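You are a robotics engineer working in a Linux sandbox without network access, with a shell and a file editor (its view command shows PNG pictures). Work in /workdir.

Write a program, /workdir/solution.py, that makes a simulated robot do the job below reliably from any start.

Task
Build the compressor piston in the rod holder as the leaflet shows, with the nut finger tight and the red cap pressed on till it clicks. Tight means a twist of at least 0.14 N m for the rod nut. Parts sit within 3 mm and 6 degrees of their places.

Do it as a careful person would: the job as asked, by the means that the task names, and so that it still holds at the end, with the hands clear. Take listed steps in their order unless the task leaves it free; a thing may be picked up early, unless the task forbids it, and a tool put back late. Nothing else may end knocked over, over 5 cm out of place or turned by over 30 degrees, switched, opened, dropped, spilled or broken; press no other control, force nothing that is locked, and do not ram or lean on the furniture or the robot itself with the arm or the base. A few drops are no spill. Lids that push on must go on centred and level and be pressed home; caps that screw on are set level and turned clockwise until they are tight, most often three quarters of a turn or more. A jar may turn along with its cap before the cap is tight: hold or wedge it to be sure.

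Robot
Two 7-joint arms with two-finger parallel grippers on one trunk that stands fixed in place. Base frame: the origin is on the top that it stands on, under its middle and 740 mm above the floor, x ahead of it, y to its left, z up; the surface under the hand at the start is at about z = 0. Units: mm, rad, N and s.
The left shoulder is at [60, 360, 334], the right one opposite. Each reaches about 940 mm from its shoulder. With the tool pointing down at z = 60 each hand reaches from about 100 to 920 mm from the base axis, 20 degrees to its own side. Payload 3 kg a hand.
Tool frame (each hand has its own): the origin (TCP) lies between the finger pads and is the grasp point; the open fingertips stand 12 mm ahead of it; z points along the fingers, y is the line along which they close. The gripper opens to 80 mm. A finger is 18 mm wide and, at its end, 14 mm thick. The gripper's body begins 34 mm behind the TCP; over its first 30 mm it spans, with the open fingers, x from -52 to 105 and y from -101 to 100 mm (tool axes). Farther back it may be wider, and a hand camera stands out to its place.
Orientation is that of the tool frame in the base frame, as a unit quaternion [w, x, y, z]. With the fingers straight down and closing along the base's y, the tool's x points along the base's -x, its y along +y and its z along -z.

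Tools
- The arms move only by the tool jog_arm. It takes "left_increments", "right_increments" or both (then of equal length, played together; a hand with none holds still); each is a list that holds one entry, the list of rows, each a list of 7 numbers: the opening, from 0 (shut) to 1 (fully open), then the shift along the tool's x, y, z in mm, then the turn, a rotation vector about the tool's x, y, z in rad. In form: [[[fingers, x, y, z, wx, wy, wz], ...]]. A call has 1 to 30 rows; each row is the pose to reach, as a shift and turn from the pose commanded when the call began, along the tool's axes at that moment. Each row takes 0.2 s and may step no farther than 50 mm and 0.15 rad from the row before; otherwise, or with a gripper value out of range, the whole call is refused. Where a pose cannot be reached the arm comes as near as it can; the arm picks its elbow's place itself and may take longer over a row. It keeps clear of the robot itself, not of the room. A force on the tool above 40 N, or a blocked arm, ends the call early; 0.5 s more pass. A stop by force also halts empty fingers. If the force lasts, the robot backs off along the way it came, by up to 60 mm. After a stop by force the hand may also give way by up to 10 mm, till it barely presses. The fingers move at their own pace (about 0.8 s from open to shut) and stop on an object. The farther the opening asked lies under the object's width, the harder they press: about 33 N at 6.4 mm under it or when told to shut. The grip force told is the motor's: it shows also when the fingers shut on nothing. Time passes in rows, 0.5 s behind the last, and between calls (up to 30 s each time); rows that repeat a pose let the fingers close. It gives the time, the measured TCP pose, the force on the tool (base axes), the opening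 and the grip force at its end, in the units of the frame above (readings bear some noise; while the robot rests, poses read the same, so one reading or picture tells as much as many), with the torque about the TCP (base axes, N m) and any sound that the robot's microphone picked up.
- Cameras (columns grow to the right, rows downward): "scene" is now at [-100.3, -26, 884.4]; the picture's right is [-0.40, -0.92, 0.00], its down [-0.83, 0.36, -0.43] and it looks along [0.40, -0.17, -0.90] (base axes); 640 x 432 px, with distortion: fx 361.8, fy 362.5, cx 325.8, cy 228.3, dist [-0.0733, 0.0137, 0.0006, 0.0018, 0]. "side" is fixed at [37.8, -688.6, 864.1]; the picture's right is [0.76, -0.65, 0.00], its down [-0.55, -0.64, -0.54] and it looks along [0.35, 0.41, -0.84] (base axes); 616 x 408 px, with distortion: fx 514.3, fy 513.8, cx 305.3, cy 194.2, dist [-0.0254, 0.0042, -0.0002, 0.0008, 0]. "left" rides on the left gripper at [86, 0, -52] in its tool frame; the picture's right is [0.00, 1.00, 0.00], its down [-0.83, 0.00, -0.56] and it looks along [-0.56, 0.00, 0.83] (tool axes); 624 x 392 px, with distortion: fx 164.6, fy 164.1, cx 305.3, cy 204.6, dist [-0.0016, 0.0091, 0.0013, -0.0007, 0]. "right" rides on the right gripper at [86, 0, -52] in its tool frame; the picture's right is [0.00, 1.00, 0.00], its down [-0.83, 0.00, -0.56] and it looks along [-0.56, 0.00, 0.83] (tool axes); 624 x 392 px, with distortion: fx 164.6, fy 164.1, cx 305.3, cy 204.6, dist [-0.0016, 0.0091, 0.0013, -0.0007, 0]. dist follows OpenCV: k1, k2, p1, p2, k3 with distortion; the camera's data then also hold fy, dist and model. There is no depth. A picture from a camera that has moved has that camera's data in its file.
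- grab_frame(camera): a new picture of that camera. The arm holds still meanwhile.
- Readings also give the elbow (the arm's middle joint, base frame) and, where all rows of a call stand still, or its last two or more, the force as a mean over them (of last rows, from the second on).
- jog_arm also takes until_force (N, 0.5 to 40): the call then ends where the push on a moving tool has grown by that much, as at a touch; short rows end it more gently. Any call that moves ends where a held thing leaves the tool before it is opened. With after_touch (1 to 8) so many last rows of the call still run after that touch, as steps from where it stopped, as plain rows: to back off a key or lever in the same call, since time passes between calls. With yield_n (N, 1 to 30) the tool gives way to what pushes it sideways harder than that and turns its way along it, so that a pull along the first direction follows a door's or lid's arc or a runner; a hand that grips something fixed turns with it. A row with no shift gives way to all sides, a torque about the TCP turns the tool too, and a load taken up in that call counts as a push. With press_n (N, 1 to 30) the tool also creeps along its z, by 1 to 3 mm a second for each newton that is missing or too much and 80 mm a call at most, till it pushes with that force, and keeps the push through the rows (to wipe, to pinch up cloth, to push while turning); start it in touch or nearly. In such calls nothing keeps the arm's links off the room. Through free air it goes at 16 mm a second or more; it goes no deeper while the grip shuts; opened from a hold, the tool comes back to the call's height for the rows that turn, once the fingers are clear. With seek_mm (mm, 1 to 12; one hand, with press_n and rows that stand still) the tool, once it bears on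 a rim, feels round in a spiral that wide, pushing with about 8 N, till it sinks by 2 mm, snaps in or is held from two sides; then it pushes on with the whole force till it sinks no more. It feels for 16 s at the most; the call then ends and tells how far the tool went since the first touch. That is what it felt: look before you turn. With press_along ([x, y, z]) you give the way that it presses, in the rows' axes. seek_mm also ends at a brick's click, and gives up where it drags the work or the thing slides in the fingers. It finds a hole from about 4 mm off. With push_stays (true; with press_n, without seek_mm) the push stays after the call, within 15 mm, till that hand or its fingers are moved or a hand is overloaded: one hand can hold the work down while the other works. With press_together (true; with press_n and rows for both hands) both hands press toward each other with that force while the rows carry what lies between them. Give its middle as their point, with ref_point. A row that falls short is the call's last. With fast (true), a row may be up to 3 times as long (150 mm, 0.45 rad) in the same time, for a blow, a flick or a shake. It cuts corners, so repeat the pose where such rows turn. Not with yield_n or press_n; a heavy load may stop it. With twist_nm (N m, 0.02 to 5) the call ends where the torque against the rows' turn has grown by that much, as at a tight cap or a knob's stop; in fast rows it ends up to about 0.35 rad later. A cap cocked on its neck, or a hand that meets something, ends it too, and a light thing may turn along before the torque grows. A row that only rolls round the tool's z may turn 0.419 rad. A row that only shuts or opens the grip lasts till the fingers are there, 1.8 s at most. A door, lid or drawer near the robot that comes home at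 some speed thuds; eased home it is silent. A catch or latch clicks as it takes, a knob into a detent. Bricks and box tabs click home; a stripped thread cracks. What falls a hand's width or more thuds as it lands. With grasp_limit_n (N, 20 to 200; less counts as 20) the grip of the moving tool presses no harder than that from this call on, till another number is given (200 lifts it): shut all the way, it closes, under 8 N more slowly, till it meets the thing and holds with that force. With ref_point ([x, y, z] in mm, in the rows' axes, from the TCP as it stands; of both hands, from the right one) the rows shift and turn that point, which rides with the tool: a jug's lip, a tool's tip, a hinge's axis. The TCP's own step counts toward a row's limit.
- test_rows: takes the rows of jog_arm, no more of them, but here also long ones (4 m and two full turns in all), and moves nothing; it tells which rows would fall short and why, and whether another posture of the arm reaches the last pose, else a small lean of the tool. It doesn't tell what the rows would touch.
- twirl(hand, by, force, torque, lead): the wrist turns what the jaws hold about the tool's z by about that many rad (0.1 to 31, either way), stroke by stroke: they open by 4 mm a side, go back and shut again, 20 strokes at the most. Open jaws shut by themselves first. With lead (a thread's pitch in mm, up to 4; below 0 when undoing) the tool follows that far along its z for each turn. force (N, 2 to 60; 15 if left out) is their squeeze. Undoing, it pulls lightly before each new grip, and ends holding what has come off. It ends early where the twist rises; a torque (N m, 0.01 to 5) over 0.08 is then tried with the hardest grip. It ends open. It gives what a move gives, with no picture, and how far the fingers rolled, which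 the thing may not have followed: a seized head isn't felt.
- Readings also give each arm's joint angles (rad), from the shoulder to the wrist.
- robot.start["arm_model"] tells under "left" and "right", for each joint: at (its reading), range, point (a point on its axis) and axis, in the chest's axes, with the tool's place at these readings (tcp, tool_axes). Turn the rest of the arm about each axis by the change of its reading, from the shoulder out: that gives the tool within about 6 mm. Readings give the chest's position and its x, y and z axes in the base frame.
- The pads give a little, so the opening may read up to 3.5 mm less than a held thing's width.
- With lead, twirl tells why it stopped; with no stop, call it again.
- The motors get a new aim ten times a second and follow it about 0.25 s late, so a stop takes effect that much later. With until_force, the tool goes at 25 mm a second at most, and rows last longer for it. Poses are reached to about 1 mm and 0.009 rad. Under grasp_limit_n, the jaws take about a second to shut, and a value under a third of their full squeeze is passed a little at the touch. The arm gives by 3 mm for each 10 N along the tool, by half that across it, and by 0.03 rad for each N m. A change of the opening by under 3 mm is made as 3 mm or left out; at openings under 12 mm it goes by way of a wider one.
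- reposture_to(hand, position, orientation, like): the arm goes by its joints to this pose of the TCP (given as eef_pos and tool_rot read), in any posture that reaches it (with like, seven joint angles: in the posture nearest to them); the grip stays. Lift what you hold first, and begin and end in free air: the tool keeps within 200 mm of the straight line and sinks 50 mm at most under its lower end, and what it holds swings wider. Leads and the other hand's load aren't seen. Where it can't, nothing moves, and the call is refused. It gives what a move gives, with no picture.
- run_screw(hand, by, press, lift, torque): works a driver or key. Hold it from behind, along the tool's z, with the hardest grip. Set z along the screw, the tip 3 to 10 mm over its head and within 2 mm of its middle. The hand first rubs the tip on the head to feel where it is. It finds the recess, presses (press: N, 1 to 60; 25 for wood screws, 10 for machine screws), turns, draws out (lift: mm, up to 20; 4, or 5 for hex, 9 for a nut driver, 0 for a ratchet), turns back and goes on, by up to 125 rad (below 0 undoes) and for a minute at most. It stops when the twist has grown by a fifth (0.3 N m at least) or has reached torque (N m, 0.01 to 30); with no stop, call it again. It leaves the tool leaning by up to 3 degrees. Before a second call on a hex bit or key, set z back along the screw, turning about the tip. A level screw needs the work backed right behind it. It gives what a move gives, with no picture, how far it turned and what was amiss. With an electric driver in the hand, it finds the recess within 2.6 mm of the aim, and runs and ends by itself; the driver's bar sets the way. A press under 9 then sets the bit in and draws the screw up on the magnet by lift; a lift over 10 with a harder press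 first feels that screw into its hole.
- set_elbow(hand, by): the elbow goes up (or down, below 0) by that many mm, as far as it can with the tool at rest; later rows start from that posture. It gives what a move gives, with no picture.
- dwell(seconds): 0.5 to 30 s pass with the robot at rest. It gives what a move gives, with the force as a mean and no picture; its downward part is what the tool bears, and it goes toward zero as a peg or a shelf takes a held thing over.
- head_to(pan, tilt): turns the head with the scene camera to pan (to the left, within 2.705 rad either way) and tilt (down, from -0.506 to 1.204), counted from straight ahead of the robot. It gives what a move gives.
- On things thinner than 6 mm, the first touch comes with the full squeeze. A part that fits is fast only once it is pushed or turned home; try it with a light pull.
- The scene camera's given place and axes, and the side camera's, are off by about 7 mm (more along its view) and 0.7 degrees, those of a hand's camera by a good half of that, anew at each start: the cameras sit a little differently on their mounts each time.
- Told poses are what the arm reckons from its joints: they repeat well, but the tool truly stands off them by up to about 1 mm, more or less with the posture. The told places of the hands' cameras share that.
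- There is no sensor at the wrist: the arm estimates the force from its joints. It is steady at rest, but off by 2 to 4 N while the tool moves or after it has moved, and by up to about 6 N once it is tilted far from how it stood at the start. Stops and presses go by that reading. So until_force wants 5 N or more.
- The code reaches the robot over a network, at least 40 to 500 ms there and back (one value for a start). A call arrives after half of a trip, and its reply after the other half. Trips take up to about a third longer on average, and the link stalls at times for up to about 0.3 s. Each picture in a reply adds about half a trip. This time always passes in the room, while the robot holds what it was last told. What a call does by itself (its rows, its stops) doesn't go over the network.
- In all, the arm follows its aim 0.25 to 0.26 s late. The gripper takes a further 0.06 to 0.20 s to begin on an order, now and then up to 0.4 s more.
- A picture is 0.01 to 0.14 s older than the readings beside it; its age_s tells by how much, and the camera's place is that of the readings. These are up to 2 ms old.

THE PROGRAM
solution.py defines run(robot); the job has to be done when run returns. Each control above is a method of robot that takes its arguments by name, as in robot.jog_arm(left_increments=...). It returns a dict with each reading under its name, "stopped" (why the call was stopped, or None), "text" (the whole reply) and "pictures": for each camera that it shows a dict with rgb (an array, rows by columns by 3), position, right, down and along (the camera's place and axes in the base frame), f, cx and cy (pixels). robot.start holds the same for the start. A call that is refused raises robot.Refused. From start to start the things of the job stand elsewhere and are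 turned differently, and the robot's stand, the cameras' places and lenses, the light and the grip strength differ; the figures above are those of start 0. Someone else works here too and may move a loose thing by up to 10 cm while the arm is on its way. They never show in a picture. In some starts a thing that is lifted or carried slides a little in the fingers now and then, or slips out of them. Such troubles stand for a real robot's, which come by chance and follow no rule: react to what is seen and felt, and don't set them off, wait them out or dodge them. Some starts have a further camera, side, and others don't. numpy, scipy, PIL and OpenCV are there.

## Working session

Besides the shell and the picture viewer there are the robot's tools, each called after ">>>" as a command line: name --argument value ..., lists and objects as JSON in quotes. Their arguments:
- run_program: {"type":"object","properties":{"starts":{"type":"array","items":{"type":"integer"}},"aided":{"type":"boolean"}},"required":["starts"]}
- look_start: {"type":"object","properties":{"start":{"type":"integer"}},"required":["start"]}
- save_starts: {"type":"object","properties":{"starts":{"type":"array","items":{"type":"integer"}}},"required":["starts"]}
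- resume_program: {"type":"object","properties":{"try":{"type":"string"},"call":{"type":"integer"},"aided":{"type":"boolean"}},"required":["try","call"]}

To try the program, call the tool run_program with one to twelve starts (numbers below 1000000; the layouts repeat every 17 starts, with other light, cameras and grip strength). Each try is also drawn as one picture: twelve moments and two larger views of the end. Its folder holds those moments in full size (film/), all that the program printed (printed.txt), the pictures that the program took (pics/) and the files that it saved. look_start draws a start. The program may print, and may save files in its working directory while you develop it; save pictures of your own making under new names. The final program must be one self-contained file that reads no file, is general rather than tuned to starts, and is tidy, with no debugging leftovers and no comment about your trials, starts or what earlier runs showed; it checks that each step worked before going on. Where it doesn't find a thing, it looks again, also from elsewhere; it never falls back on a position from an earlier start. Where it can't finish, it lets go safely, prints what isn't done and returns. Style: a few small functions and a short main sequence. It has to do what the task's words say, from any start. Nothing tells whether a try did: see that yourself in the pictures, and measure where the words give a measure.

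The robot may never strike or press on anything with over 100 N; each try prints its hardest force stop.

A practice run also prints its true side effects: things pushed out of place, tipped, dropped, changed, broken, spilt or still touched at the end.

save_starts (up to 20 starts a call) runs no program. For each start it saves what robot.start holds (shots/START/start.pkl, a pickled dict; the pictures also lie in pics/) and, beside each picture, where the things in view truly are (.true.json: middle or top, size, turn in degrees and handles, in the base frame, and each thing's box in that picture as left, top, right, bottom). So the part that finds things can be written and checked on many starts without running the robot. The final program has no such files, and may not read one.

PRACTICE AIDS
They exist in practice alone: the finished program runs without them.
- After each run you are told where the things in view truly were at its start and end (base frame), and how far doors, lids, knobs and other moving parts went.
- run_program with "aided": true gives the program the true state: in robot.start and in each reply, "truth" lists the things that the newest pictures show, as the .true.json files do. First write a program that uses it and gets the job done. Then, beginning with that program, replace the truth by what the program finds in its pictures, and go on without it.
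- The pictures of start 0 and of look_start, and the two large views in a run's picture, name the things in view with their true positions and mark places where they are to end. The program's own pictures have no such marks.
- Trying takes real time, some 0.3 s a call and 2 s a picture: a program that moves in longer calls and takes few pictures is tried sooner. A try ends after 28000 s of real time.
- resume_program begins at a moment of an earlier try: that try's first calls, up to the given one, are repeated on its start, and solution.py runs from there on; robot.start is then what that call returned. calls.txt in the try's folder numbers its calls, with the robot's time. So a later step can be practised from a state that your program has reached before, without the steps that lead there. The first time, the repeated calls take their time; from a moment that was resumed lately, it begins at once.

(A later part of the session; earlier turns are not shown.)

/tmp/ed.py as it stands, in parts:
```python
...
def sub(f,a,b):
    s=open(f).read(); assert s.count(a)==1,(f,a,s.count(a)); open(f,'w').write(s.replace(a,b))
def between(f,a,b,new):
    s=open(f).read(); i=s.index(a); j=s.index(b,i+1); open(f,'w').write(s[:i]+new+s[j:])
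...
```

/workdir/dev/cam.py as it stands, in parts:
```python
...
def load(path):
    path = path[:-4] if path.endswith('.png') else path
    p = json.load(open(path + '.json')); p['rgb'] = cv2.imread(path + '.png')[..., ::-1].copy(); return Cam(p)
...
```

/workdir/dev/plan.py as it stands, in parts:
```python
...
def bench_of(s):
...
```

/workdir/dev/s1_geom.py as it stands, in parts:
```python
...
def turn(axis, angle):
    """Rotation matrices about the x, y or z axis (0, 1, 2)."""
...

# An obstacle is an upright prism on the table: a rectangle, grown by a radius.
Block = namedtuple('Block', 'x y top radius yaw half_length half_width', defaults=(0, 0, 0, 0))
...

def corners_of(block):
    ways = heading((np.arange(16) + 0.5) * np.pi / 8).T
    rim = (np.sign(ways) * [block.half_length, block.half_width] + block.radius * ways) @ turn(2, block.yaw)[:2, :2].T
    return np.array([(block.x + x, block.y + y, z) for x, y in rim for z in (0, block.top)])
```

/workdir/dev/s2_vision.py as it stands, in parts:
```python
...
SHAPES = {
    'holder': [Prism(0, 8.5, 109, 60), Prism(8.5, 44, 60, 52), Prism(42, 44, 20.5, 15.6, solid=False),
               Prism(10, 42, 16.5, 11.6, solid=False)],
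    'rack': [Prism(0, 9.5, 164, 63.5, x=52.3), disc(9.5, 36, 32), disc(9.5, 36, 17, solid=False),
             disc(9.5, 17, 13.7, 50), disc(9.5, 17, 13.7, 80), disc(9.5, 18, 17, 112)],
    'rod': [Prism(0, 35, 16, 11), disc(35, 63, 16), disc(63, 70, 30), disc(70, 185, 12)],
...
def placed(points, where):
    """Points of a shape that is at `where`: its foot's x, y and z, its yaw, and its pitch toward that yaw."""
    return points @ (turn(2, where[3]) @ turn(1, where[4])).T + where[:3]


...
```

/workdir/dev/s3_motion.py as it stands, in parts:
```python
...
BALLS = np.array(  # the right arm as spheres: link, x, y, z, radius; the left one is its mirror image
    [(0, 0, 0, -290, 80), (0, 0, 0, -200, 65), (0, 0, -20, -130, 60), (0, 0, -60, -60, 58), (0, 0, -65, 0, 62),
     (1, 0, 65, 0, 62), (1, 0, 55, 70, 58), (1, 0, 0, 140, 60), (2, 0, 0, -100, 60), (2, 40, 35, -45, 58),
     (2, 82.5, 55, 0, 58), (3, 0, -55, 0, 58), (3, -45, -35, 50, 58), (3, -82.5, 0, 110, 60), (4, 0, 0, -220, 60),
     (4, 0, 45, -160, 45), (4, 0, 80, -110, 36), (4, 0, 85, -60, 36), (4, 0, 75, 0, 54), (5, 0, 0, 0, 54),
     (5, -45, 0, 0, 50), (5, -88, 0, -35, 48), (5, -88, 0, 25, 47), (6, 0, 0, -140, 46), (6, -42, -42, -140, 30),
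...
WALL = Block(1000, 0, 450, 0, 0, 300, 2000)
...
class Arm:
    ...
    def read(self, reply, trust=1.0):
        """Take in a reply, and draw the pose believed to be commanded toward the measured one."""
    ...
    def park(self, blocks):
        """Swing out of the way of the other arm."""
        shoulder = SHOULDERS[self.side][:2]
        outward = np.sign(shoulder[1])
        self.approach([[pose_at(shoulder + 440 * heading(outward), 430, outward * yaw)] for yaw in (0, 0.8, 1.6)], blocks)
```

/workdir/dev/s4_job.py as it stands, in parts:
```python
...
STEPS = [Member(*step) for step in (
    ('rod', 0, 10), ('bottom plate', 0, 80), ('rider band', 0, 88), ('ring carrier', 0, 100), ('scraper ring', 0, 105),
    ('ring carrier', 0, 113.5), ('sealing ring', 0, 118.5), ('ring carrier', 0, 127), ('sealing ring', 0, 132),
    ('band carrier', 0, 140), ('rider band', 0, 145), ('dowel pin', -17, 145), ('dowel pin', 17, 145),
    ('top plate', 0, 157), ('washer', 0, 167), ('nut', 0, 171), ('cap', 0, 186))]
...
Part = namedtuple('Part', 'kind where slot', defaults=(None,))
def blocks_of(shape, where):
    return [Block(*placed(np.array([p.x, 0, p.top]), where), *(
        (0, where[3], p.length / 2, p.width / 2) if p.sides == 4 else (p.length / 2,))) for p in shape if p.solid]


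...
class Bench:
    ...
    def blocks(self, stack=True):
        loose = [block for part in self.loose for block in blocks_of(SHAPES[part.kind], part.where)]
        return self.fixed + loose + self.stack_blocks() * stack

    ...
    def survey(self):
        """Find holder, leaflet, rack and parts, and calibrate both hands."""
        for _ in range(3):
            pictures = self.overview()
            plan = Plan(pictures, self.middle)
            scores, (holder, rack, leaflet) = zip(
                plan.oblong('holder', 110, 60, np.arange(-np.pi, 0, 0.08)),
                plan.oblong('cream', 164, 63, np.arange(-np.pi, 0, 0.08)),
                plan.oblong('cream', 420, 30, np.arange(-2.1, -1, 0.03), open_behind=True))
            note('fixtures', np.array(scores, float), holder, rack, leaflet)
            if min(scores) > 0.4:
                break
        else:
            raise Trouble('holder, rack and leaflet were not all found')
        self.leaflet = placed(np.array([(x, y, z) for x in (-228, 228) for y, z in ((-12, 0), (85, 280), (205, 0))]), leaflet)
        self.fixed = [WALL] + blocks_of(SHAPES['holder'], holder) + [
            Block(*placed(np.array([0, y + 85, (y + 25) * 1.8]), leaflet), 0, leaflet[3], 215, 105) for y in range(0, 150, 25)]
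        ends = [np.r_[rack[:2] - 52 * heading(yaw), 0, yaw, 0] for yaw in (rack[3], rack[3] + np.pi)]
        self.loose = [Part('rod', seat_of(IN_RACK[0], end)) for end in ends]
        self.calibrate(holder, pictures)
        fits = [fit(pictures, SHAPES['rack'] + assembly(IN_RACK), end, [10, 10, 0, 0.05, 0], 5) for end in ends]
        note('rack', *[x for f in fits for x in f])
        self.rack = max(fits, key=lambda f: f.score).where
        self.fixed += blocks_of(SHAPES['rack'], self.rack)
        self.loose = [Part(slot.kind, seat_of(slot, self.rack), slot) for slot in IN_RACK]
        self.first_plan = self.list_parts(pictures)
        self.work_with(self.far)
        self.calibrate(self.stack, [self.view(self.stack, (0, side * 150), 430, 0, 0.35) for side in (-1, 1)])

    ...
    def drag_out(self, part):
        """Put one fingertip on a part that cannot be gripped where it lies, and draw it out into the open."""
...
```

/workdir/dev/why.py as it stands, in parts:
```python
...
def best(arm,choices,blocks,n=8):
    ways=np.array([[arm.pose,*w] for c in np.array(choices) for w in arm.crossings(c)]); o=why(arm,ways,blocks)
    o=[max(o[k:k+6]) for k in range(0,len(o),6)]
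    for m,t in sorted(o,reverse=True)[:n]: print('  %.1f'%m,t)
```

```bash
cd /workdir; grep -v "^[0-9]* jog_arm\|PIC" runs/038_start111/log.txt | cut -c1-220 | head -70
```

```text
fixtures [0.86, 0.71, 0.67] [360.0, 220.0, 0.0, -1.54, 0.0] [506.0, 428.0, 0.0, -1.78, 0.0] [478.0, -58.0, 0.0, -1.5, 0.0]
rack [519.38, 476.6, 0.0, -1.84, 0.0] 0.52 353.2 [492.09, 375.9, 0.0, 1.31, 0.0] 0.3 2.67
  loose rod [519.38, 476.6, 10.0, -1.84, 0.0]
  loose dowel pin [506.28, 428.34, 10.0, -1.84, 0.0]
  loose dowel pin [498.42, 399.39, 10.0, -1.84, 0.0]
  loose washer [490.03, 368.51, 18.0, -1.84, 0.0]
  loose rider band [402, -102, 0, 0, 0]
  loose rider band [256, -70, 0, 0, 0]
  loose scraper ring [360, 0, 0, 0, 0]
  loose sealing ring [206, 132, 0, 0, 0]
  loose sealing ring [210, 40, 0, 0, 0]
  loose nut [406, 132, 0, 0, 0]
  loose cap [284, 206, 0, 0, 0]
  loose bottom plate [278.0, 260.0, 0.0, 1.92, 0.0]
  loose ring carrier [178.0, 212.0, 0.0, 0.0, 0.0]
  loose ring carrier [150.0, 506.0, 0.0, 0.87, 0.0]
  loose ring carrier [210.0, 396.0, 0.0, 1.22, 0.0]
  loose band carrier [362.0, 334.0, 0.0, 2.09, 0.0]
  loose top plate [330.0, 430.0, 0.0, 1.92, 0.0]
STEP nut 0 171
  loose cap [284, 206, 0, 0, 0]
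  search nut [[440, 160], [494, 368], [532, 476]] 3
14 reposture_to l build_in/deliver/pick/claim/search/inspect/view/approach/go_home t 1478.0 p [498.3, 271.7, 424.6] w 0.0 F [0.5, -2.2, -0.2] q [0.19, -0.35, 0.0, 2.2, 0.0, 1.3, -0.2] {'like': [0.2, -0.35, 0.0, 2.2, 0.0,
20 reposture_to l build_in/deliver/pick/claim/search/inspect/view/approach/go_home t 1489.5 p [498.9, 271.2, 425.4] w 0.0 F [2.3, -0.7, -3.3] q [0.2, -0.35, 0.0, 2.2, -0.0, 1.3, -0.2] {'like': [0.2, -0.35, 0.0, 2.2, 0.0,
  inspect nut [440, 160] [438.15, 163.18, 9.5, 5.97, 1.57] 0.47 22.72
34 reposture_to r build_in/deliver/pick/reach_for/approach/go_home t 1517.2 p [497.9, -272.4, 424.8] w 38.8 F [-1.9, 0.0, -0.8] q [0.18, -0.35, 0.01, 2.2, 0.0, 1.3, -0.2] {'like': [0.2, -0.35, 0.0, 2.2, 0.0, 1.3, -0.2]} 
38 reposture_to l build_in/deliver/pick/reach_for/approach/go_home t 1526.2 p [498.6, 270.2, 424.7] w 39.0 F [1.2, 0.5, -0.1] q [0.19, -0.35, 0.01, 2.2, 0.0, 1.3, -0.19] {'like': [0.2, -0.35, 0.0, 2.2, 0.0, 1.3, -0.2]}  
40 reposture_to l build_in/deliver/pick/reach_for/drag_out/approach/go_home t 1535.2 p [498.8, 270.9, 425.2] w 79.4 F [0.9, 0.4, -0.1] q [0.19, -0.35, 0.01, 2.2, 0.0, 1.3, -0.2] {'like': [0.2, -0.35, 0.0, 2.2, 0.0, 1.3, 
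44 reposture_to r build_in/deliver/pick/reach_for/drag_out/approach/go_home t 1554.0 p [498.6, -270.6, 425.1] w 80.0 F [-1.8, -0.3, -0.7] q [0.16, -0.35, 0.04, 2.2, 0.01, 1.3, -0.21] {'like': [0.2, -0.35, 0.0, 2.2, 0.0, 
TROUBLE neither hand could take it where it lay
  loose cap [284, 206, 0, 0, 0]
  search nut [[438, 160], [496, 368]] 2
62 reposture_to l build_in/deliver/pick/claim/search/inspect/view/approach/go_home t 1584.3 p [498.4, 271.0, 424.8] w 0.0 F [1.1, 0.1, -1.9] q [0.19, -0.35, 0.01, 2.2, 0.0, 1.3, -0.2] {'like': [0.2, -0.35, 0.0, 2.2, 0.0,
  inspect nut [496, 368] [484.44, 371.08, 13.3, 5.88, 1.25] 0.07 -30.91
76 reposture_to l build_in/deliver/pick/claim/search/inspect/view/approach/go_home t 1608.1 p [498.2, 270.7, 424.7] w 0.0 F [1.2, -0.3, -1.9] q [0.21, -0.35, -0.0, 2.2, -0.0, 1.3, -0.2] {'like': [0.2, -0.35, 0.0, 2.2, 0.
  inspect nut [438, 160] [438.39, 163.09, 9.5, 5.97, 1.57] 0.45 19.88
90 reposture_to r build_in/deliver/pick/reach_for/approach/go_home t 1634.5 p [498.6, -272.8, 425.1] w 38.6 F [0.2, 0.5, 1.1] q [0.16, -0.35, 0.03, 2.2, 0.01, 1.3, -0.21] {'like': [0.2, -0.35, 0.0, 2.2, 0.0, 1.3, -0.2]} 
94 reposture_to l build_in/deliver/pick/reach_for/approach/go_home t 1644.0 p [499.0, 272.3, 425.1] w 39.0 F [-1.1, -0.2, -1.2] q [0.19, -0.35, 0.0, 2.2, 0.0, 1.3, -0.2] {'like': [0.2, -0.35, 0.0, 2.2, 0.0, 1.3, -0.2]}  
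96 reposture_to l build_in/deliver/pick/reach_for/drag_out/approach/go_home t 1652.1 p [498.3, 270.8, 425.4] w 79.4 F [-1.4, -0.5, -1.3] q [0.2, -0.35, 0.0, 2.2, 0.0, 1.3, -0.2] {'like': [0.2, -0.35, 0.0, 2.2, 0.0, 1.3, 
100 reposture_to r build_in/deliver/pick/reach_for/drag_out/approach/go_home t 1668.5 p [498.5, -271.7, 425.3] w 80.0 F [-2.1, -0.7, 0.7] q [0.17, -0.35, 0.02, 2.2, 0.01, 1.3, -0.21] {'like': [0.2, -0.35, 0.0, 2.2, 0.0, 
TROUBLE neither hand could take it where it lay
  loose cap [282, 208, 0, 0, 0]
  search nut [[440, 162], [530, 484], [496, 368]] 3
114 reposture_to l build_in/deliver/pick/claim/search/inspect/view/approach/go_home t 1693.4 p [498.3, 271.8, 425.6] w 0.0 F [0.0, -1.3, -0.5] q [0.21, -0.35, -0.01, 2.2, -0.0, 1.3, -0.2] {'like': [0.2, -0.35, 0.0, 2.2, 
120 reposture_to l build_in/deliver/pick/claim/search/inspect/view/approach/go_home t 1702.8 p [498.0, 271.2, 424.9] w 0.0 F [0.8, 0.4, -1.5] q [0.18, -0.35, 0.02, 2.2, 0.0, 1.3, -0.2] {'like': [0.2, -0.35, 0.0, 2.2, 0.0
  inspect nut [530, 484] [534.76, 483.39, 24.28, 3.85, 1.05] 0.07 -29.19
  inspect nut [496, 368] [509.16, 371.67, 7.92, 3.33, 0.99] 0.05 -38.96
142 reposture_to l build_in/deliver/pick/claim/search/inspect/view/approach/go_home t 1737.8 p [498.6, 271.3, 424.4] w 0.0 F [-0.8, 0.6, -1.9] q [0.19, -0.35, 0.01, 2.2, 0.0, 1.3, -0.2] {'like': [0.2, -0.35, 0.0, 2.2, 0.
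148 reposture_to l build_in/deliver/pick/claim/search/inspect/view/approach/go_home t 1750.4 p [498.3, 271.2, 424.7] w 0.0 F [0.5, -1.0, -2.0] q [0.2, -0.35, -0.0, 2.2, 0.0, 1.3, -0.2] {'like': [0.2, -0.35, 0.0, 2.2, 0.0
155 reposture_to l build_in/deliver/pick/claim/search/inspect/view/approach/go_home t 1765.1 p [498.0, 271.2, 424.9] w 0.0 F [0.9, 0.5, -1.5] q [0.17, -0.35, 0.03, 2.2, 0.01, 1.3, -0.2] {'like': [0.2, -0.35, 0.0, 2.2, 0.
  inspect nut [440, 162] [438.19, 162.92, 9.5, 5.98, 1.57] 0.46 21.32
165 reposture_to r build_in/deliver/pick/reach_for/approach/go_home t 1785.6 p [498.3, -271.6, 424.9] w 38.6 F [-0.9, 0.1, 1.1] q [0.17, -0.35, 0.02, 2.2, 0.0, 1.3, -0.21] {'like': [0.2, -0.35, 0.0, 2.2, 0.0, 1.3, -0.2]}
169 reposture_to l build_in/deliver/pick/reach_for/approach/go_home t 1794.1 p [498.0, 270.7, 424.5] w 39.0 F [-0.3, 0.1, -1.6] q [0.18, -0.35, 0.02, 2.2, 0.0, 1.3, -0.2] {'like': [0.2, -0.35, 0.0, 2.2, 0.0, 1.3, -0.2]} 
171 reposture_to l build_in/deliver/pick/reach_for/drag_out/approach/go_home t 1801.8 p [498.7, 270.9, 424.7] w 80.0 F [0.0, 0.5, -2.1] q [0.18, -0.35, 0.02, 2.2, 0.0, 1.3, -0.2] {'like': [0.2, -0.35, 0.0, 2.2, 0.0, 1.3,
175 reposture_to r build_in/deliver/pick/reach_for/drag_out/approach/go_home t 1819.1 p [498.3, -270.4, 424.6] w 80.0 F [-1.5, -0.6, 0.4] q [0.17, -0.35, 0.02, 2.2, 0.01, 1.3, -0.21] {'like': [0.2, -0.35, 0.0, 2.2, 0.0, 
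TROUBLE neither hand could take it where it lay
  loose cap [284, 206, 0, 0, 0]
  search nut [[440, 162], [494, 368], [532, 478]] 3
  inspect nut [532, 478] [534.32, 481.6, 23.79, 3.57, 1.06] 0.1 -31.5
  inspect nut [494, 368] [484.49, 370.71, 13.99, 5.91, 1.25] 0.06 -31.49
214 reposture_to l build_in/deliver/pick/claim/search/inspect/view/approach/go_home t 1881.9 p [498.3, 271.2, 424.6] w 0.0 F [-0.2, 0.8, -0.5] q [0.17, -0.35, 0.02, 2.2, 0.01, 1.3, -0.21] {'like': [0.2, -0.35, 0.0, 2.2, 
220 reposture_to l build_in/deliver/pick/claim/search/inspect/view/approach/go_home t 1894.5 p [498.4, 271.1, 424.3] w 0.0 F [0.4, -0.7, -1.8] q [0.23, -0.35, -0.02, 2.2, -0.01, 1.3, -0.2] {'like': [0.2, -0.35, 0.0, 2.2,
227 reposture_to l build_in/deliver/pick/claim/search/inspect/view/approach/go_home t 1909.2 p [498.4, 271.1, 425.3] w 0.0 F [0.1, -2.2, 0.0] q [0.18, -0.35, 0.02, 2.2, 0.01, 1.3, -0.21] {'like': [0.2, -0.35, 0.0, 2.2, 0
  inspect nut [440, 162] [438.17, 162.94, 9.5, 5.97, 1.57] 0.48 28.96
237 reposture_to r build_in/deliver/pick/reach_for/approach/go_home t 1929.6 p [498.7, -271.9, 424.7] w 38.6 F [-1.1, 0.3, 0.4] q [0.17, -0.35, 0.02, 2.2, 0.0, 1.3, -0.21] {'like': [0.2, -0.35, 0.0, 2.2, 0.0, 1.3, -0.2]}
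241 reposture_to l build_in/deliver/pick/reach_for/approach/go_home t 1938.5 p [498.2, 270.3, 424.9] w 39.0 F [-0.9, -0.1, -0.9] q [0.19, -0.35, 0.0, 2.2, 0.0, 1.3, -0.2] {'like': [0.2, -0.35, 0.0, 2.2, 0.0, 1.3, -0.2]} 
243 reposture_to l build_in/deliver/pick/reach_for/drag_out/approach/go_home t 1946.0 p [498.1, 270.5, 424.9] w 79.4 F [0.7, -0.6, -1.2] q [0.19, -0.35, 0.01, 2.2, 0.0, 1.3, -0.2] {'like': [0.2, -0.35, 0.0, 2.2, 0.0, 1.3
247 reposture_to r build_in/deliver/pick/reach_for/drag_out/approach/go_home t 1963.1 p [498.4, -272.1, 424.9] w 79.6 F [-0.3, 0.7, -0.4] q [0.18, -0.35, 0.02, 2.2, 0.0, 1.3, -0.21] {'like': [0.2, -0.35, 0.0, 2.2, 0.0, 1
TROUBLE neither hand could take it where it lay
  loose cap [284, 206, 0, 0, 0]
```

View /workdir/runs/038_start111/film.png

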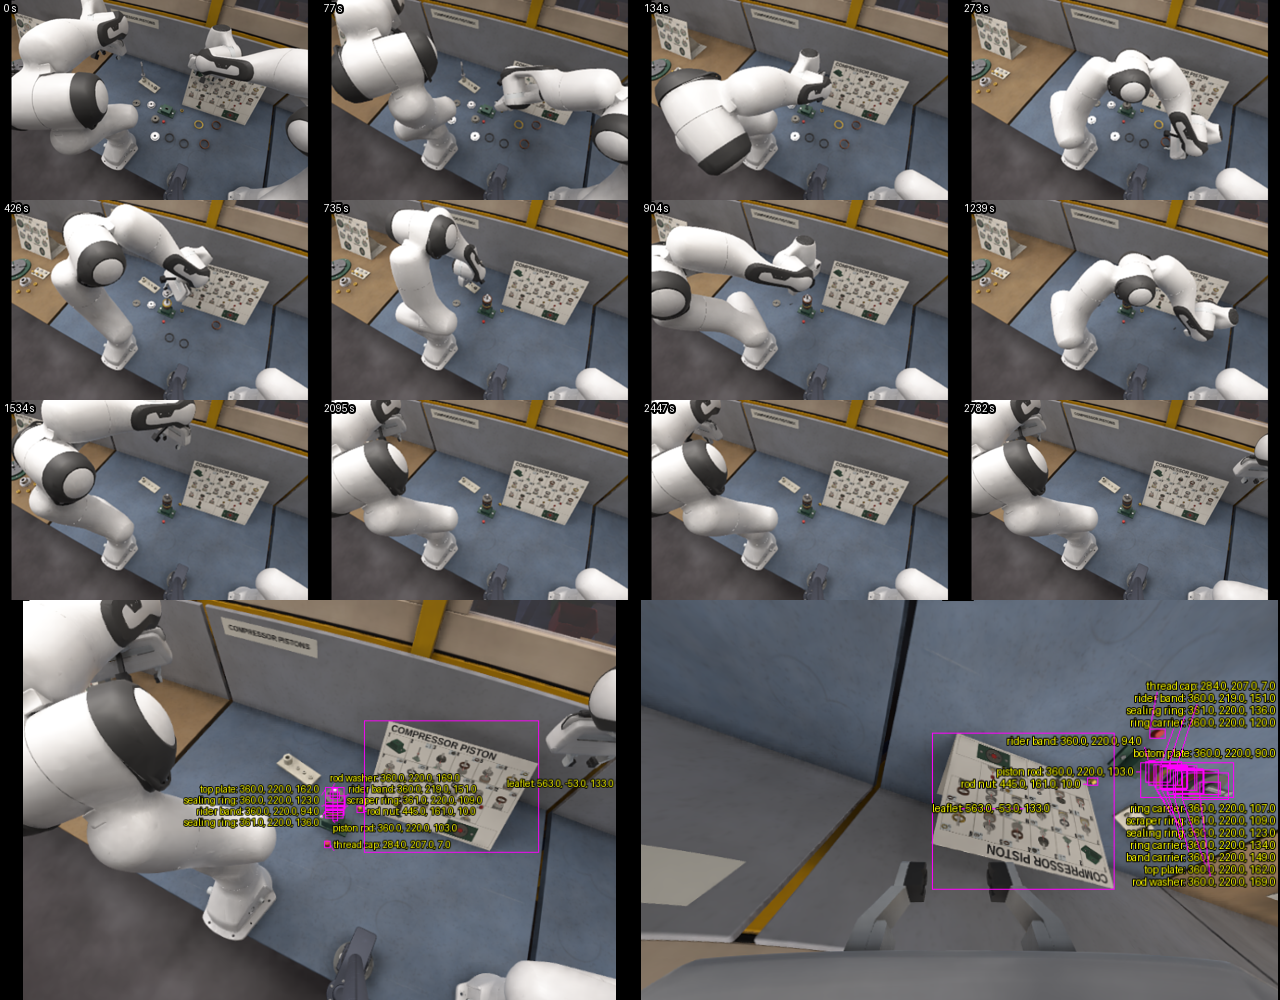

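```bash
cd /workdir; cat dev/why.py; cat dev/fake.py; cat dev/plan.py; cat dev/t10.py; cat dev/lib.py; cat /tmp/ed.py
```

```text
from plan import *
def why(arm,routes,blocks):
    self=arm
    joints, short = follow(self.side, self.joints, self.path(routes, 70, 0.25))
    sl=np.minimum(joints - LOWEST, HIGHEST - joints)
    fingers = [(6, x, side * (self.opening / 2 + 7), z, 8) for side in (-1, 1) for x in (-4, 4) for z in (6, -15)]
    balls = np.r_[BALLS, fingers]
    centres, radii = spheres(self.side, joints, balls), balls[:, 4]
    R=np.array([(distance_to(block, centres[:, :, 8:]) - radii[8:] - 8*(balls[8:,0]<6)) for block in blocks])
    others = np.c_[spheres(self.other, np.array(self.reply[self.other + '_joint angles']), BALLS), BALLS[:, 4] + 20]
    fixed = np.r_[MAST, others[:12]]
    G=np.array([(np.linalg.norm(centres[:, :, 8:] - b[:3], axis=-1) - radii[8:] - b[3]) for b in fixed])
    S=np.array([(np.linalg.norm(centres[:, :, 18:] - centres[:, :, k:k + 1], axis=-1) - radii[18:] - radii[k]) for k in range(8)])
    out=[]
    for i in range(len(routes)):
        a=lambda M:(int(M.min()),tuple(int(x) for x in np.unravel_index(M.argmin(),M.shape)))
        out.append((min(sl[i].min()*50,R[:,i].min()-3,G[:,i].min()-10,S[:,i].min()-10,centres[i,:,8:21,2].min()-110,(0.08-short[i])*300),f"yaw {np.degrees(routes[i][-1][3]):.0f} lean {routes[i][-1][4]:.2f} short {short[i]:.2f} slack {sl[i].min():.2f} j{np.unravel_index(sl[i].argmin(),sl[i].shape)[1]+1} room {a(R[:,i])} fixed {a(G[:,i])} self {a(S[:,i])} low {centres[i,:,8:23,2].min():.0f} n {joints.shape[1]}"))
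    return out
def best(arm,choices,blocks,n=8):
    ways=np.array([[arm.pose,*w] for c in np.array(choices) for w in arm.crossings(c)]); o=why(arm,ways,blocks)
    o=[max(o[k:k+6]) for k in range(0,len(o),6)]
    for m,t in sorted(o,reverse=True)[:n]: print('  %.1f'%m,t)
"""kinematic stand-in for the robot, for trying the planner offline"""
import pickle
exec(open('/workdir/dev/s1_geom.py').read()); exec(open('/workdir/dev/s3_motion.py').read())
class Fake:
    class Refused(Exception): pass
    def __init__(s, start):
        st = pickle.load(open(f'/workdir/shots/{start}/start.pkl', 'rb')); s.q = {k: np.array(st[k + '_joint angles']) for k in ('left', 'right')}
        s.t = 0; s.homes = 0; s.Refused = Fake.Refused; s.start = s.reply(); s.st = st
    def reply(s):
        r = dict(stopped=None, text='every row is in reach', time=s.t)
        for k, q in s.q.items():
            p, R = frames(k, q)[-1]
            r.update({k + '_eef_pos': p.tolist(), k + '_tool_rot': np.roll(Rotation.from_matrix(R).as_quat(), 1).tolist(), k + '_joint angles': q.tolist(), k + '_gripper_width': 80})
        return r
    def test_rows(s, **kw): return s.reply()
    def reposture_to(s, hand, like, **kw): s.q[hand] = np.array(like); s.t += 5; s.homes += 1; return s.reply()
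    def jog_arm(s, **kw):
        k = 'left' if 'left_increments' in kw else 'right'; rows = np.array(kw[k + '_increments'][0]); p, R = frames(k, s.q[k])[-1]
        assert len(rows) <= 30
        d = np.diff(np.r_[np.zeros((1, 3)), rows[:, 1:4]], axis=0); assert np.linalg.norm(d, axis=1).max() < 50
        P = p + rows[:, 1:4] @ R.T; Rs = R @ Rotation.from_rotvec(rows[:, 4:]).as_matrix()
        yaw = np.arctan2(-Rs[:, 0, 1], Rs[:, 1, 1]); lean = np.arctan2(-(Rs[:, :2, 2] * heading(yaw).T).sum(1), -Rs[:, 2, 2])
        q, short = follow(k, s.q[k], np.c_[P, yaw, lean][None]); s.q[k] = q[0, -1]; s.t += 0.2 * len(rows) + 0.8
        return s.reply()
"""planner offline: best cost for every pick of every layout"""
from fake import *
from truths import things
import sys
note=lambda *a:None
exec(open('/workdir/dev/s2_vision.py').read()); exec(open('/workdir/dev/s4_job.py').read())
NAME={'rod washer':'washer','rod nut':'nut','thread cap':'cap','piston rod':'rod'}
def bench_of(s):
    T=things(s); A=s in (0,5,14); side='right' if A else 'left'; hy=-180 if A else 220
    r=Fake(s); arm=Arm(r,side); far=Arm(r,arm.other)
    b=Bench([arm,far],hy); b.work_with(arm); b.holder=b.stack=arm.holder=far.holder=np.array([360,hy,0,-np.pi/2,0.])
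    leaf=next((t for t in T if t['name']=='leaflet'),None)
    yaw=np.radians(leaf['yaw']) if leaf else -np.pi/2; c=np.array(leaf['centre'][:2]) if leaf else np.array([580,hy-200 if A else -70.])
    behind=heading(yaw+np.pi/2); foot=c-behind*97
    rod=next(t for t in T if t['name']=='piston rod'); b.rack=np.r_[rod['centre'][:2],0,np.radians(rod['yaw']),0]
    b.fixed=[WALL]+blocks_of(SHAPES['holder'],b.holder)+[Block(*(foot+behind*(d+85)),(d+25)*1.8,0,yaw,215,105) for d in range(0,150,25)]+blocks_of(SHAPES['rack'],b.rack)
    b.loose=[Part(m.kind,seat_of(m,b.rack),m) for m in IN_RACK]
    for t in T:
        k=NAME.get(t['name'],t['name'])
        if k in SHAPES and k not in ('rod','dowel pin','washer'): b.loose.append(Part(k,np.r_[t['centre'][:2],0,0,0.]))
    return b
CAPS={9:(284,206),12:(294,220),5:(414,-282),7:(432,208),0:(346,-278)}
def try_layout(s):
    b=bench_of(s); out=[]; r=b.arm.robot
    if s in CAPS: b.loose.append(Part('cap',np.r_[CAPS[s],0,0,0.]))
    class Seen(Exception): pass
    costs=[]
    ch=Arm.choose
    def choose(self,routes,blocks,penalties=0.0,limit=np.inf):
        route=ch(self,routes,blocks,penalties,limit)
        if route is not None: costs.append(self.last[[np.allclose(r,route) for r in routes].index(True)])
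        return route
    stn=Arm.strain
    def strain(self,*a): self.last=stn(self,*a); return self.last
    Arm.strain=strain; Arm.choose=choose; Arm.look=lambda self:None
    b.overview(); b.work_with(b.far)
    for v in [((0,-150),430,0,0.35),((0,150),430,0,0.35),((-30, 0), 170, 0, 0.72), ((30, 60), 260, -1.5, 0.72), ((-30, -40), 170, 1.5, 0.72), ((-130, 0), 160, 0, 0)]: b.view(b.stack,*v)
    out.append('cal %.1f'%max(costs))
    for st in STEPS:
        e=Errand(b,st); costs.clear()
        if not any(p.kind==st.kind for p in b.loose): out.append('?'); b.built.append(st); continue
        part=b.claim(st.kind,False)
        try:
            def take(part):
                part=part._replace(where=part.where+[0,0,0,np.random.rand()*(st.kind=='nut'),0])
                yaw,lean=e.reach_for(part,YAWS)
                if st.kind=='nut': yaw,lean=e.reach_for(part,YAWS)
                hold=e.hold; e.held=Held(hold.point + attitude(0, lean).T @ [0, 0, -hold.height], part.where[3] - yaw, lean); e.offered=True; return lean
            lean=take(part)
            if e.hold.leans is MAKESHIFT:
                pl=b.free_places(); e.move_aside()
                out.append('(%s%.2f %.1f)'%('F' if b.arm is b.far else '',lean,max(costs))); costs.clear()
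                take(Part(e.kind,np.r_[pl[0],0,0]))
            arm=b.arm
            e.aim=lambda:None; e.check_grip=lambda:None; e.lower=lambda yaw:None
            e.place()
            if st.kind=='nut': r.twirl=lambda **k:r.reply(); e.tighten()
            e.is_seated(); out.append(('F' if arm is b.far else '')+'%.1f'%max(costs))
        except Trouble as t: out.append('X:'+'/'.join(f.name for f in __import__('traceback').extract_tb(t.__traceback__)[1:]))
        b.built.append(st)
    Arm.choose=ch; Arm.strain=stn
    print(s,' '.join(out),'homes',r.homes,flush=True)
if __name__=='__main__':
  for s in map(int,sys.argv[1:]): try_layout(s)
"""which places round the stack can be got at"""
from plan import *
import time
def probe(layout,nb,kind,where):
    b=bench_of(layout); b.built=STEPS[:nb]; Arm.look=lambda self:None
    b.loose=[p for p in b.loose if p.kind in ('top plate','nut','cap','washer') and gap(p.where,where)>60]
    b.far.park(b.blocks())
    e=Errand(b,next(s for s in STEPS if s.kind==kind)); t=time.time()
    try:
        yaw,lean=e.reach_for(Part(kind,where),YAWS); return '%s %s y%.0f l%.2f a%d %ds'%('F' if b.arm is b.far else 'N','M' if e.hold.leans is MAKESHIFT else 'D',np.degrees(wrap(yaw)),lean,e.hold.point[1],time.time()-t)
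    except NoWay: return 'X %ds'%(time.time()-t)
if __name__=='__main__':
    print(probe(10,12,'dowel pin',np.r_[401.56,235.64,2.9,0.94,1.57]),flush=True)
    print(probe(11,12,'dowel pin',np.r_[535.8,255.26,12.08,3.34,1.57]),flush=True)
    print(probe(12,15,'nut',np.r_[413,225,0,0.3,0]),flush=True)
    for x,y in ((402,220),(318,220),(360,286),(360,154),(402,250)): print(x,y,probe(12,15,'nut',np.r_[x,y,0,0.3,0]),flush=True)
import pickle, glob, time
for _f in ('s1_geom','s2_vision','s3_motion'): exec(compile(open(f'/workdir/dev/{_f}.py').read(),_f,'exec'))
from cam import save
from lp import hcat, vcat
np.set_printoptions(precision=2,suppress=True,linewidth=200)
def P(path, mount=None):
    d=pickle.load(open(path,'rb')); p=Picture(d['pic'], np.zeros(6) if mount is None else mount); p.info=d; c,r=int(p.data['cx']),int(p.data['cy']); p.clear[r+42:,c-100:c+100]=0; return p
def overlay(p, items, k=4, pad=12, box=None):
    """items: (shape, where)"""
    px=[p.project(placed(p.edges_of(sh,w),w)) for sh,w in items]; a=np.concatenate(px).ravel()
    x0,x1,y0,y1=box or (max(0,int(a.real.min())-pad),min(624,int(a.real.max())+pad),max(0,int(a.imag.min())-pad),min(392,int(a.imag.max())+pad))
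    im=cv2.resize(p.data['rgb'][y0:y1,x0:x1],None,fx=k,fy=k,interpolation=cv2.INTER_CUBIC)
    for (sh,w),e in zip(items,px):
        st=p.match(placed(p.edges_of(sh,w),w),0)[3]
        for z,s in zip(e.mean(1),st):
            if abs(z)<2000: cv2.circle(im,(int(((z.real-x0+.5)*k-.5)*8),int(((z.imag-y0+.5)*k-.5)*8)),9,(0,255,0) if s>0.4 else (255,0,0),-1,cv2.LINE_AA,3)
    return im[::-1,::-1].copy()
import re
def runlog(d):
    L=open(d+'/log.txt').read(); m=np.array(eval(re.search(r'^mount (\[.*\])',L,re.M).group(1)))/[1,1,1,1e3,1e3,1e3] if '\nmount' in L else np.array(eval(re.search(r'^holder .* (\[.*\])',L,re.M).group(1)))
    return L,m
def tool_pose(p):
    R=p.info['R']; yaw=np.arctan2(-R[0,1],R[1,1]); return np.r_[p.info['p'],yaw,np.arctan2(-R[:2,2]@heading(yaw),-R[2,2])]
import re
def sub(f,a,b):
    s=open(f).read(); assert s.count(a)==1,(f,a,s.count(a)); open(f,'w').write(s.replace(a,b))
def between(f,a,b,new):
    s=open(f).read(); i=s.index(a); j=s.index(b,i+1); open(f,'w').write(s[:i]+new+s[j:])
M='/workdir/dev/s3_motion.py'; J='/workdir/dev/s4_job.py'; V='/workdir/dev/s2_vision.py'; G='/workdir/dev/s1_geom.py'; S='/workdir/dev/shim.py'
```

```bash
cd /workdir; cat > dev/t11.py <<'EOF'
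from why import *
b=bench_of(9); b.built=STEPS[:15]; Arm.look=lambda self:None
b.loose=[Part('cap',np.r_[284,206,0,0,0.])]
print(b.fixed[3:5])
foot=np.array([478,-58.]); yaw=-1.5
b.fixed[3:9]=[Block(*placed(np.array([0, y + 85, (y + 25) * 1.8]), np.r_[foot,0,yaw,0]), 0, yaw, 215, 105) for y in range(0, 150, 25)]
print(b.fixed[3:5])
b.far.park(b.blocks())
part=Part('nut',np.r_[438.15,163.18,9.5,5.97,1.57])
ap=Arm.approach
def approach(self,choices,blocks,penalties=0.0):
    print(self.side,len(choices)); 
    if len(choices)>20: best(self,choices,blocks,6)
    return ap(self,choices,blocks,penalties)
Arm.approach=approach
b.drag_out(part)
for i,k in enumerate(b.blocks()): print(i,np.round(k,1))
for i,k in enumerate(BALLS[8:]): print(i,k)
EOF
time dev/py dev/t11.py
```

```text
[Block(x=np.float64(568.0), y=np.float64(-70.0), top=45.0, radius=0, yaw=-1.5707963267948966, half_length=215, half_width=105), Block(x=np.float64(593.0), y=np.float64(-70.0), top=90.0, radius=0, yaw=-1.5707963267948966, half_length=215, half_width=105)]
[Block(x=np.float64(562.7870738613447), y=np.float64(-51.987337858245255), top=np.float64(45.0), radius=0, yaw=-1.5, half_length=215, half_width=105), Block(x=np.float64(587.7244485264459), y=np.float64(-50.21890781655268), top=np.float64(90.0), radius=0, yaw=-1.5, half_length=215, half_width=105)]
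left 384
  -11.0 yaw 90 lean 0.80 short 0.02 slack 0.48 j4 room (-8, (3, 32, 48)) fixed (164, (8, 0, 2)) self (215, (4, 0, 10)) low 165 n 34
  -11.0 yaw 90 lean 0.80 short 0.02 slack 0.48 j4 room (-8, (3, 32, 48)) fixed (164, (8, 0, 2)) self (215, (4, 0, 10)) low 165 n 34
  -11.0 yaw -60 lean -0.40 short 0.05 slack 0.38 j4 room (-8, (3, 32, 46)) fixed (164, (8, 0, 2)) self (215, (4, 0, 10)) low 205 n 34
  -11.0 yaw -60 lean -0.40 short 0.05 slack 0.38 j4 room (-8, (3, 32, 46)) fixed (164, (8, 0, 2)) self (215, (4, 0, 10)) low 205 n 34
  -11.0 yaw -45 lean -0.40 short 0.08 slack 0.31 j4 room (-8, (3, 32, 46)) fixed (164, (8, 0, 2)) self (197, (5, 28, 1)) low 205 n 34
  -12.8 yaw -45 lean -0.40 short 0.08 slack 0.31 j4 room (-9, (28, 33, 41)) fixed (164, (8, 0, 2)) self (197, (5, 28, 1)) low 205 n 34
left 3
right 384
  -11.0 yaw -0 lean -0.40 short 0.02 slack 0.22 j7 room (-8, (3, 32, 42)) fixed (177, (6, 33, 2)) self (269, (4, 0, 10)) low 205 n 34
  -16.6 yaw -0 lean -0.40 short 0.02 slack 0.22 j7 room (-13, (5, 33, 19)) fixed (177, (8, 26, 2)) self (269, (4, 0, 10)) low 205 n 34
  -18.1 yaw -0 lean 0.00 short 0.01 slack 0.83 j4 room (-15, (4, 33, 27)) fixed (179, (8, 26, 2)) self (269, (4, 0, 10)) low 217 n 34
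  -18.4 yaw 135 lean 0.00 short 0.01 slack 0.83 j4 room (-15, (35, 33, 17)) fixed (158, (6, 33, 2)) self (269, (4, 0, 10)) low 217 n 34
  -21.7 yaw -30 lean 0.00 short 0.02 slack 0.46 j7 room (-18, (0, 16, 39)) fixed (163, (5, 33, 2)) self (269, (4, 0, 10)) low 217 n 34
  -21.7 yaw -30 lean 0.00 short 0.02 slack 0.46 j7 room (-18, (0, 16, 39)) fixed (158, (5, 33, 2)) self (269, (4, 0, 10)) low 217 n 34
0 [1000    0  450    0    0  300 2000]
1 [360.  220.    8.5   0.   -1.6  54.5  30. ]
2 [360.  220.   44.    0.   -1.6  30.   26. ]
3 [562.8 -52.   45.    0.   -1.5 215.  105. ]
4 [587.7 -50.2  90.    0.   -1.5 215.  105. ]
5 [612.7 -48.5 135.    0.   -1.5 215.  105. ]
6 [637.6 -46.7 180.    0.   -1.5 215.  105. ]
7 [662.5 -44.9 225.    0.   -1.5 215.  105. ]
8 [687.5 -43.1 270.    0.   -1.5 215.  105. ]
9 [506.5 425.5   9.5   0.   -1.8  82.   31.8]
10 [520. 476.  36.  16.   0.   0.   0.]
11 [507.1 427.7  17.    6.8   0.    0.    0. ]
12 [499.3 398.7  17.    6.8   0.    0.    0. ]
13 [491.  367.8  18.    8.5   0.    0.    0. ]
14 [284.  206.   12.3   9.5   0.    0.    0. ]
15 [284.  206.   14.    8.2   0.    0.    0. ]
16 [360.  220.   45.    0.   -1.6   8.    5.5]
17 [360. 220.  73.   8.   0.   0.   0.]
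18 [360. 220.  80.  15.   0.   0.   0.]
19 [360. 220. 195.   6.   0.   0.   0.]
20 [360. 220.  88.  27.   0.   0.   0.]
21 [360. 220. 100.  23.   0.   0.   0.]
22 [360. 220. 100.  28.   0.   0.   0.]
23 [360. 220. 105.  27.   0.   0.   0.]
24 [360.  220.  113.5  21.    0.    0.    0. ]
25 [360. 220. 113.  28.   0.   0.   0.]
26 [360.  220.  118.5  27.    0.    0.    0. ]
27 [360. 220. 127.  21.   0.   0.   0.]
28 [360.  220.  126.5  28.    0.    0.    0. ]
29 [360. 220. 132.  27.   0.   0.   0.]
30 [360.  220.  140.5  21.    0.    0.    0. ]
31 [360. 220. 140.  28.   0.   0.   0.]
32 [360. 220. 145.  27.   0.   0.   0.]
33 [360. 220. 157.  23.   0.   0.   0.]
34 [360. 220. 157.  28.   0.   0.   0.]
35 [360. 220. 167.  27.   0.   0.   0.]
36 [360.  220.  171.   11.8   0.    0.    0. ]
0 [   2.    0.    0. -100.   60.]
1 [  2.  40.  35. -45.  58.]
2 [ 2.  82.5 55.   0.  58. ]
3 [  3.   0. -55.   0.  58.]
4 [  3. -45. -35.  50.  58.]
5 [  3.  -82.5   0.  110.   60. ]
6 [   4.    0.    0. -220.   60.]
7 [   4.    0.   45. -160.   45.]
8 [   4.    0.   80. -110.   36.]
9 [  4.   0.  85. -60.  36.]
10 [ 4.  0. 75.  0. 54.]
11 [ 5.  0.  0.  0. 54.]
12 [  5. -45.   0.   0.  50.]
13 [  5. -88.   0. -35.  48.]
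14 [  5. -88.   0.  25.  47.]
15 [   6.    0.    0. -140.   46.]
16 [   6.  -42.  -42. -140.   30.]
17 [   6.  -42.   42. -140.   30.]
18 [   6.    0.    0. -105.   34.]
19 [  6. -40.   0. -66.  21.]
20 [  6.  92.   0. -64.  21.]
21 [  6.   0. -81. -56.  26.]
22 [  6. -14. -81. -92.  24.]
23 [  6.  14. -81. -92.  24.]
24 [  6.   0. -54. -56.  26.]
25 [  6. -14. -54. -92.  24.]
26 [  6.  14. -54. -92.  24.]
27 [  6.   0. -27. -56.  26.]
28 [  6. -14. -27. -92.  24.]
29 [  6.  14. -27. -92.  24.]
30 [  6.   0.   0. -56.  26.]
31 [  6. -14.   0. -92.  24.]
32 [  6.  14.   0. -92.  24.]
33 [  6.   0.  27. -56.  26.]
34 [  6. -14.  27. -92.  24.]
35 [  6.  14.  27. -92.  24.]
36 [  6.   0.  54. -56.  26.]
37 [  6. -14.  54. -92.  24.]
38 [  6.  14.  54. -92.  24.]
39 [  6.   0.  81. -56.  26.]
40 [  6. -14.  81. -92.  24.]
41 [  6.  14.  81. -92.  24.]
real	0m48.356s
user	0m40.213s
sys	0m8.258s
```

```bash
cd /workdir; cat dev/truths.py; python - <<'EOF'
import json,glob
for f in sorted(glob.glob('/workdir/shots/*/*.true.json')+glob.glob('/workdir/shots/*/pics/*.true.json'))[:60]:
    for t in (lambda d:d if isinstance(d,list) else d.get('things',d))(json.load(open(f))):
        if isinstance(t,dict) and t.get('name')=='leaflet': print(f[15:],{k:v for k,v in t.items() if k!='box'}); break
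EOF
grep -h "^fixtures" runs/03[2-7]*/log.txt | head -20; grep -h -o "leaflet middle[^;]*" runs/03[2-7]*/printed.txt | head
```

```text
import json,glob,numpy as np
def things(s):
    out=[]
    for f in sorted(glob.glob(f'/workdir/shots/{s}/pics/*.true.json')):
        for t in json.load(open(f))['things']:
            if not any(t['name']==o['name'] and np.allclose(t['centre'],o['centre'],atol=2) for o in out): out.append(t)
    return out
11/pics/000_left.true.json {'name': 'leaflet', 'centre': [571.0, -89.0, 133.0], 'size': [420.0, 193.0, 265.0], 'yaw': -99.0, 'tilt': 0, 'foot_top_z': [0.0, 265.0]}
11/pics/000_right.true.json {'name': 'leaflet', 'centre': [571.0, -89.0, 133.0], 'size': [420.0, 193.0, 265.0], 'yaw': -99.0, 'tilt': 0, 'foot_top_z': [0.0, 265.0]}
11/pics/000_scene.true.json {'name': 'leaflet', 'centre': [571.0, -89.0, 133.0], 'size': [420.0, 193.0, 265.0], 'yaw': -99.0, 'tilt': 0, 'foot_top_z': [0.0, 265.0]}
11/pics/000_side.true.json {'name': 'leaflet', 'centre': [571.0, -89.0, 133.0], 'size': [420.0, 193.0, 265.0], 'yaw': -99.0, 'tilt': 0, 'foot_top_z': [0.0, 265.0]}
fixtures [0.87, 0.72, 0.61] [366.0, -186.0, 0.0, -1.54, 0.0] [536.0, -6.0, 0.0, -1.54, 0.0] [498.0, -376.0, 0.0, -1.68, 0.0]
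fixtures [0.85, 0.74, 0.69] [370.0, 220.0, 0.0, -1.54, 0.0] [550.0, 406.0, 0.0, -1.14, 0.0] [492.0, -24.0, 0.0, -1.41, 0.0]
fixtures [0.83, 0.73, 0.59] [362.0, 214.0, 0.0, -1.54, 0.0] [550.0, 288.0, 0.0, -1.94, 0.0] [502.0, -86.0, 0.0, -1.62, 0.0]
fixtures [0.84, 0.75, 0.59] [362.0, 222.0, 0.0, -1.54, 0.0] [496.0, 372.0, 0.0, -1.78, 0.0] [490.0, -62.0, 0.0, -1.74, 0.0]
fixtures [0.85, 0.79, 0.65] [358.0, -184.0, 0.0, -1.54, 0.0] [506.0, -26.0, 0.0, -1.7, 0.0] [492.0, -378.0, 0.0, -1.65, 0.0]
fixtures [0.85, 0.8, 0.65] [358.0, 220.0, 0.0, -1.54, 0.0] [436.0, 430.0, 0.0, -1.78, 0.0] [488.0, -20.0, 0.0, -1.68, 0.0]
fixtures [0.85, 0.79, 0.64] [356.0, -184.0, 0.0, -1.54, 0.0] [506.0, -26.0, 0.0, -1.7, 0.0] [490.0, -378.0, 0.0, -1.65, 0.0]
fixtures [0.84, 0.8, 0.65] [358.0, 220.0, 0.0, -1.54, 0.0] [436.0, 430.0, 0.0, -1.78, 0.0] [488.0, -20.0, 0.0, -1.68, 0.0]
fixtures [0.83, 0.79, 0.62] [358.0, 216.0, 0.0, -1.54, 0.0] [472.0, 304.0, 0.0, -1.86, 0.0] [504.0, -138.0, 0.0, -1.44, 0.0]
fixtures [0.86, 0.79, 0.63] [360.0, 222.0, 0.0, -1.54, 0.0] [470.0, 340.0, 0.0, -1.7, 0.0] [468.0, -56.0, 0.0, -1.62, 0.0]
fixtures [0.86, 0.72, 0.68] [360.0, 218.0, 0.0, -1.54, 0.0] [506.0, 426.0, 0.0, -1.78, 0.0] [480.0, -60.0, 0.0, -1.5, 0.0]
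fixtures [0.84, 0.83, 0.62] [358.0, 214.0, 0.0, -1.54, 0.0] [492.0, 296.0, 0.0, -1.7, 0.0] [504.0, -82.0, 0.0, -1.59, 0.0]
fixtures [0.85, 0.77, 0.62] [366.0, 224.0, 0.0, -1.54, 0.0] [540.0, 294.0, 0.0, -1.22, 0.0] [492.0, -72.0, 0.0, -1.71, 0.0]
fixtures [0.88, 0.78, 0.69] [358.0, 218.0, 0.0, -1.54, 0.0] [434.0, 392.0, 0.0, -1.22, 0.0] [478.0, -100.0, 0.0, -1.47, 0.0]
fixtures [0.86, 0.73, 0.68] [360.0, 218.0, 0.0, -1.54, 0.0] [506.0, 426.0, 0.0, -1.78, 0.0] [480.0, -60.0, 0.0, -1.5, 0.0]
fixtures [0.84, 0.83, 0.62] [358.0, 214.0, 0.0, -1.54, 0.0] [492.0, 296.0, 0.0, -1.7, 0.0] [504.0, -82.0, 0.0, -1.59, 0.0]
fixtures [0.86, 0.78, 0.62] [366.0, 224.0, 0.0, -1.54, 0.0] [540.0, 294.0, 0.0, -1.22, 0.0] [492.0, -72.0, 0.0, -1.71, 0.0]
fixtures [0.89, 0.78, 0.69] [358.0, 218.0, 0.0, -1.54, 0.0] [432.0, 392.0, 0.0, -1.22, 0.0] [478.0, -100.0, 0.0, -1.47, 0.0]
```

```bash
cd /workdir; python - <<'EOF'
exec(open('/tmp/ed.py').read())
between(G,"# An obstacle is an upright","def corners_of",'''# An obstacle is an upright prism on the table: a rectangle, grown by a radius. One long side may lean inward.
Block = namedtuple('Block', 'x y top radius yaw half_length half_width lean', defaults=(0, 0, 0, 0, 0))


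def distance_to(block, points):
    local = (points - [block.x, block.y, 0]) @ turn(2, block.yaw)
    beside = np.maximum(np.abs(local[..., :2]) - [block.half_length, block.half_width], 0)
    beside = np.maximum(np.linalg.norm(beside, axis=-1) - block.radius, 0)
    upright = np.hypot(beside, np.maximum(local[..., 2] - block.top, 0))
    if not block.lean:
        return upright
    return np.maximum(upright, local[..., 2] * np.sin(block.lean) - (local[..., 1] + block.half_width) * np.cos(block.lean))


''')
sub(J,'''        self.fixed = [WALL] + blocks_of(SHAPES['holder'], holder) + [
            Block(*placed(np.array([0, y + 85, (y + 25) * 1.8]), leaflet), 0, leaflet[3], 215, 105) for y in range(0, 150, 25)]
''','''        self.fixed = [WALL, Block(*placed(np.array([0, 85, 270]), leaflet), 0, leaflet[3], 215, 105, 0.46)]
        self.fixed += blocks_of(SHAPES['holder'], holder)
''')
sub('dev/plan.py',"[Block(*(foot+behind*(d+85)),(d+25)*1.8,0,yaw,215,105) for d in range(0,150,25)]","[Block(*(foot+behind*97),270,0,yaw,215,105,0.46)]")
sub('dev/t11.py',"b.fixed[3:9]=[Block(*placed(np.array([0, y + 85, (y + 25) * 1.8]), np.r_[foot,0,yaw,0]), 0, yaw, 215, 105) for y in range(0, 150, 25)]","b.fixed[3]=Block(*placed(np.array([0, 85, 270]), np.r_[foot,0,yaw,0]), 0, yaw, 215, 105,0.46)")
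sub('dev/t11.py',"""for i,k in enumerate(b.blocks()): print(i,np.round(k,1))
for i,k in enumerate(BALLS[8:]): print(i,k)""","")
EOF
sed -i 's/^note=lambda \*a:None/note=lambda *a:print(*a) if a[0]=="  drag" else None/' dev/plan.py; time dev/py dev/t11.py | tail -12
```

```text
  -10.5 yaw -60 lean -0.40 short 0.05 slack 0.38 j4 room (-7, (3, 32, 19)) fixed (164, (8, 0, 2)) self (215, (4, 0, 10)) low 205 n 34
  -11.0 yaw 90 lean 0.80 short 0.02 slack 0.48 j4 room (-8, (3, 29, 48)) fixed (164, (8, 0, 2)) self (215, (4, 0, 10)) low 165 n 34
  -11.0 yaw 90 lean 0.80 short 0.02 slack 0.48 j4 room (-8, (3, 29, 48)) fixed (164, (8, 0, 2)) self (215, (4, 0, 10)) low 165 n 34
  -12.8 yaw -45 lean -0.40 short 0.08 slack 0.31 j4 room (-9, (23, 33, 41)) fixed (164, (8, 0, 2)) self (197, (5, 28, 1)) low 205 n 34
left 3
right 384
  -11.0 yaw -0 lean -0.40 short 0.02 slack 0.22 j7 room (-8, (3, 33, 42)) fixed (177, (6, 33, 2)) self (269, (4, 0, 10)) low 205 n 34
  -12.5 yaw -0 lean -0.40 short 0.02 slack 0.22 j7 room (-9, (3, 33, 19)) fixed (177, (8, 26, 2)) self (269, (4, 0, 10)) low 205 n 34
  -12.6 yaw 15 lean -0.40 short 0.02 slack 0.49 j7 room (-9, (3, 33, 21)) fixed (173, (6, 33, 2)) self (269, (4, 0, 10)) low 196 n 34
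  -15.5 yaw -0 lean 0.00 short 0.01 slack 0.83 j4 room (-12, (3, 33, 19)) fixed (180, (7, 26, 2)) self (269, (4, 0, 10)) low 217 n 34
  -19.3 yaw 195 lean 0.50 short 0.02 slack 0.83 j4 room (-16, (3, 33, 39)) fixed (161, (6, 32, 2)) self (269, (4, 0, 10)) low 188 n 34
  -19.6 yaw 135 lean 0.00 short 0.01 slack 0.83 j4 room (-16, (3, 33, 20)) fixed (159, (6, 33, 2)) self (269, (4, 0, 10)) low 217 n 34
real	0m43.439s
user	0m36.036s
sys	0m7.571s
```

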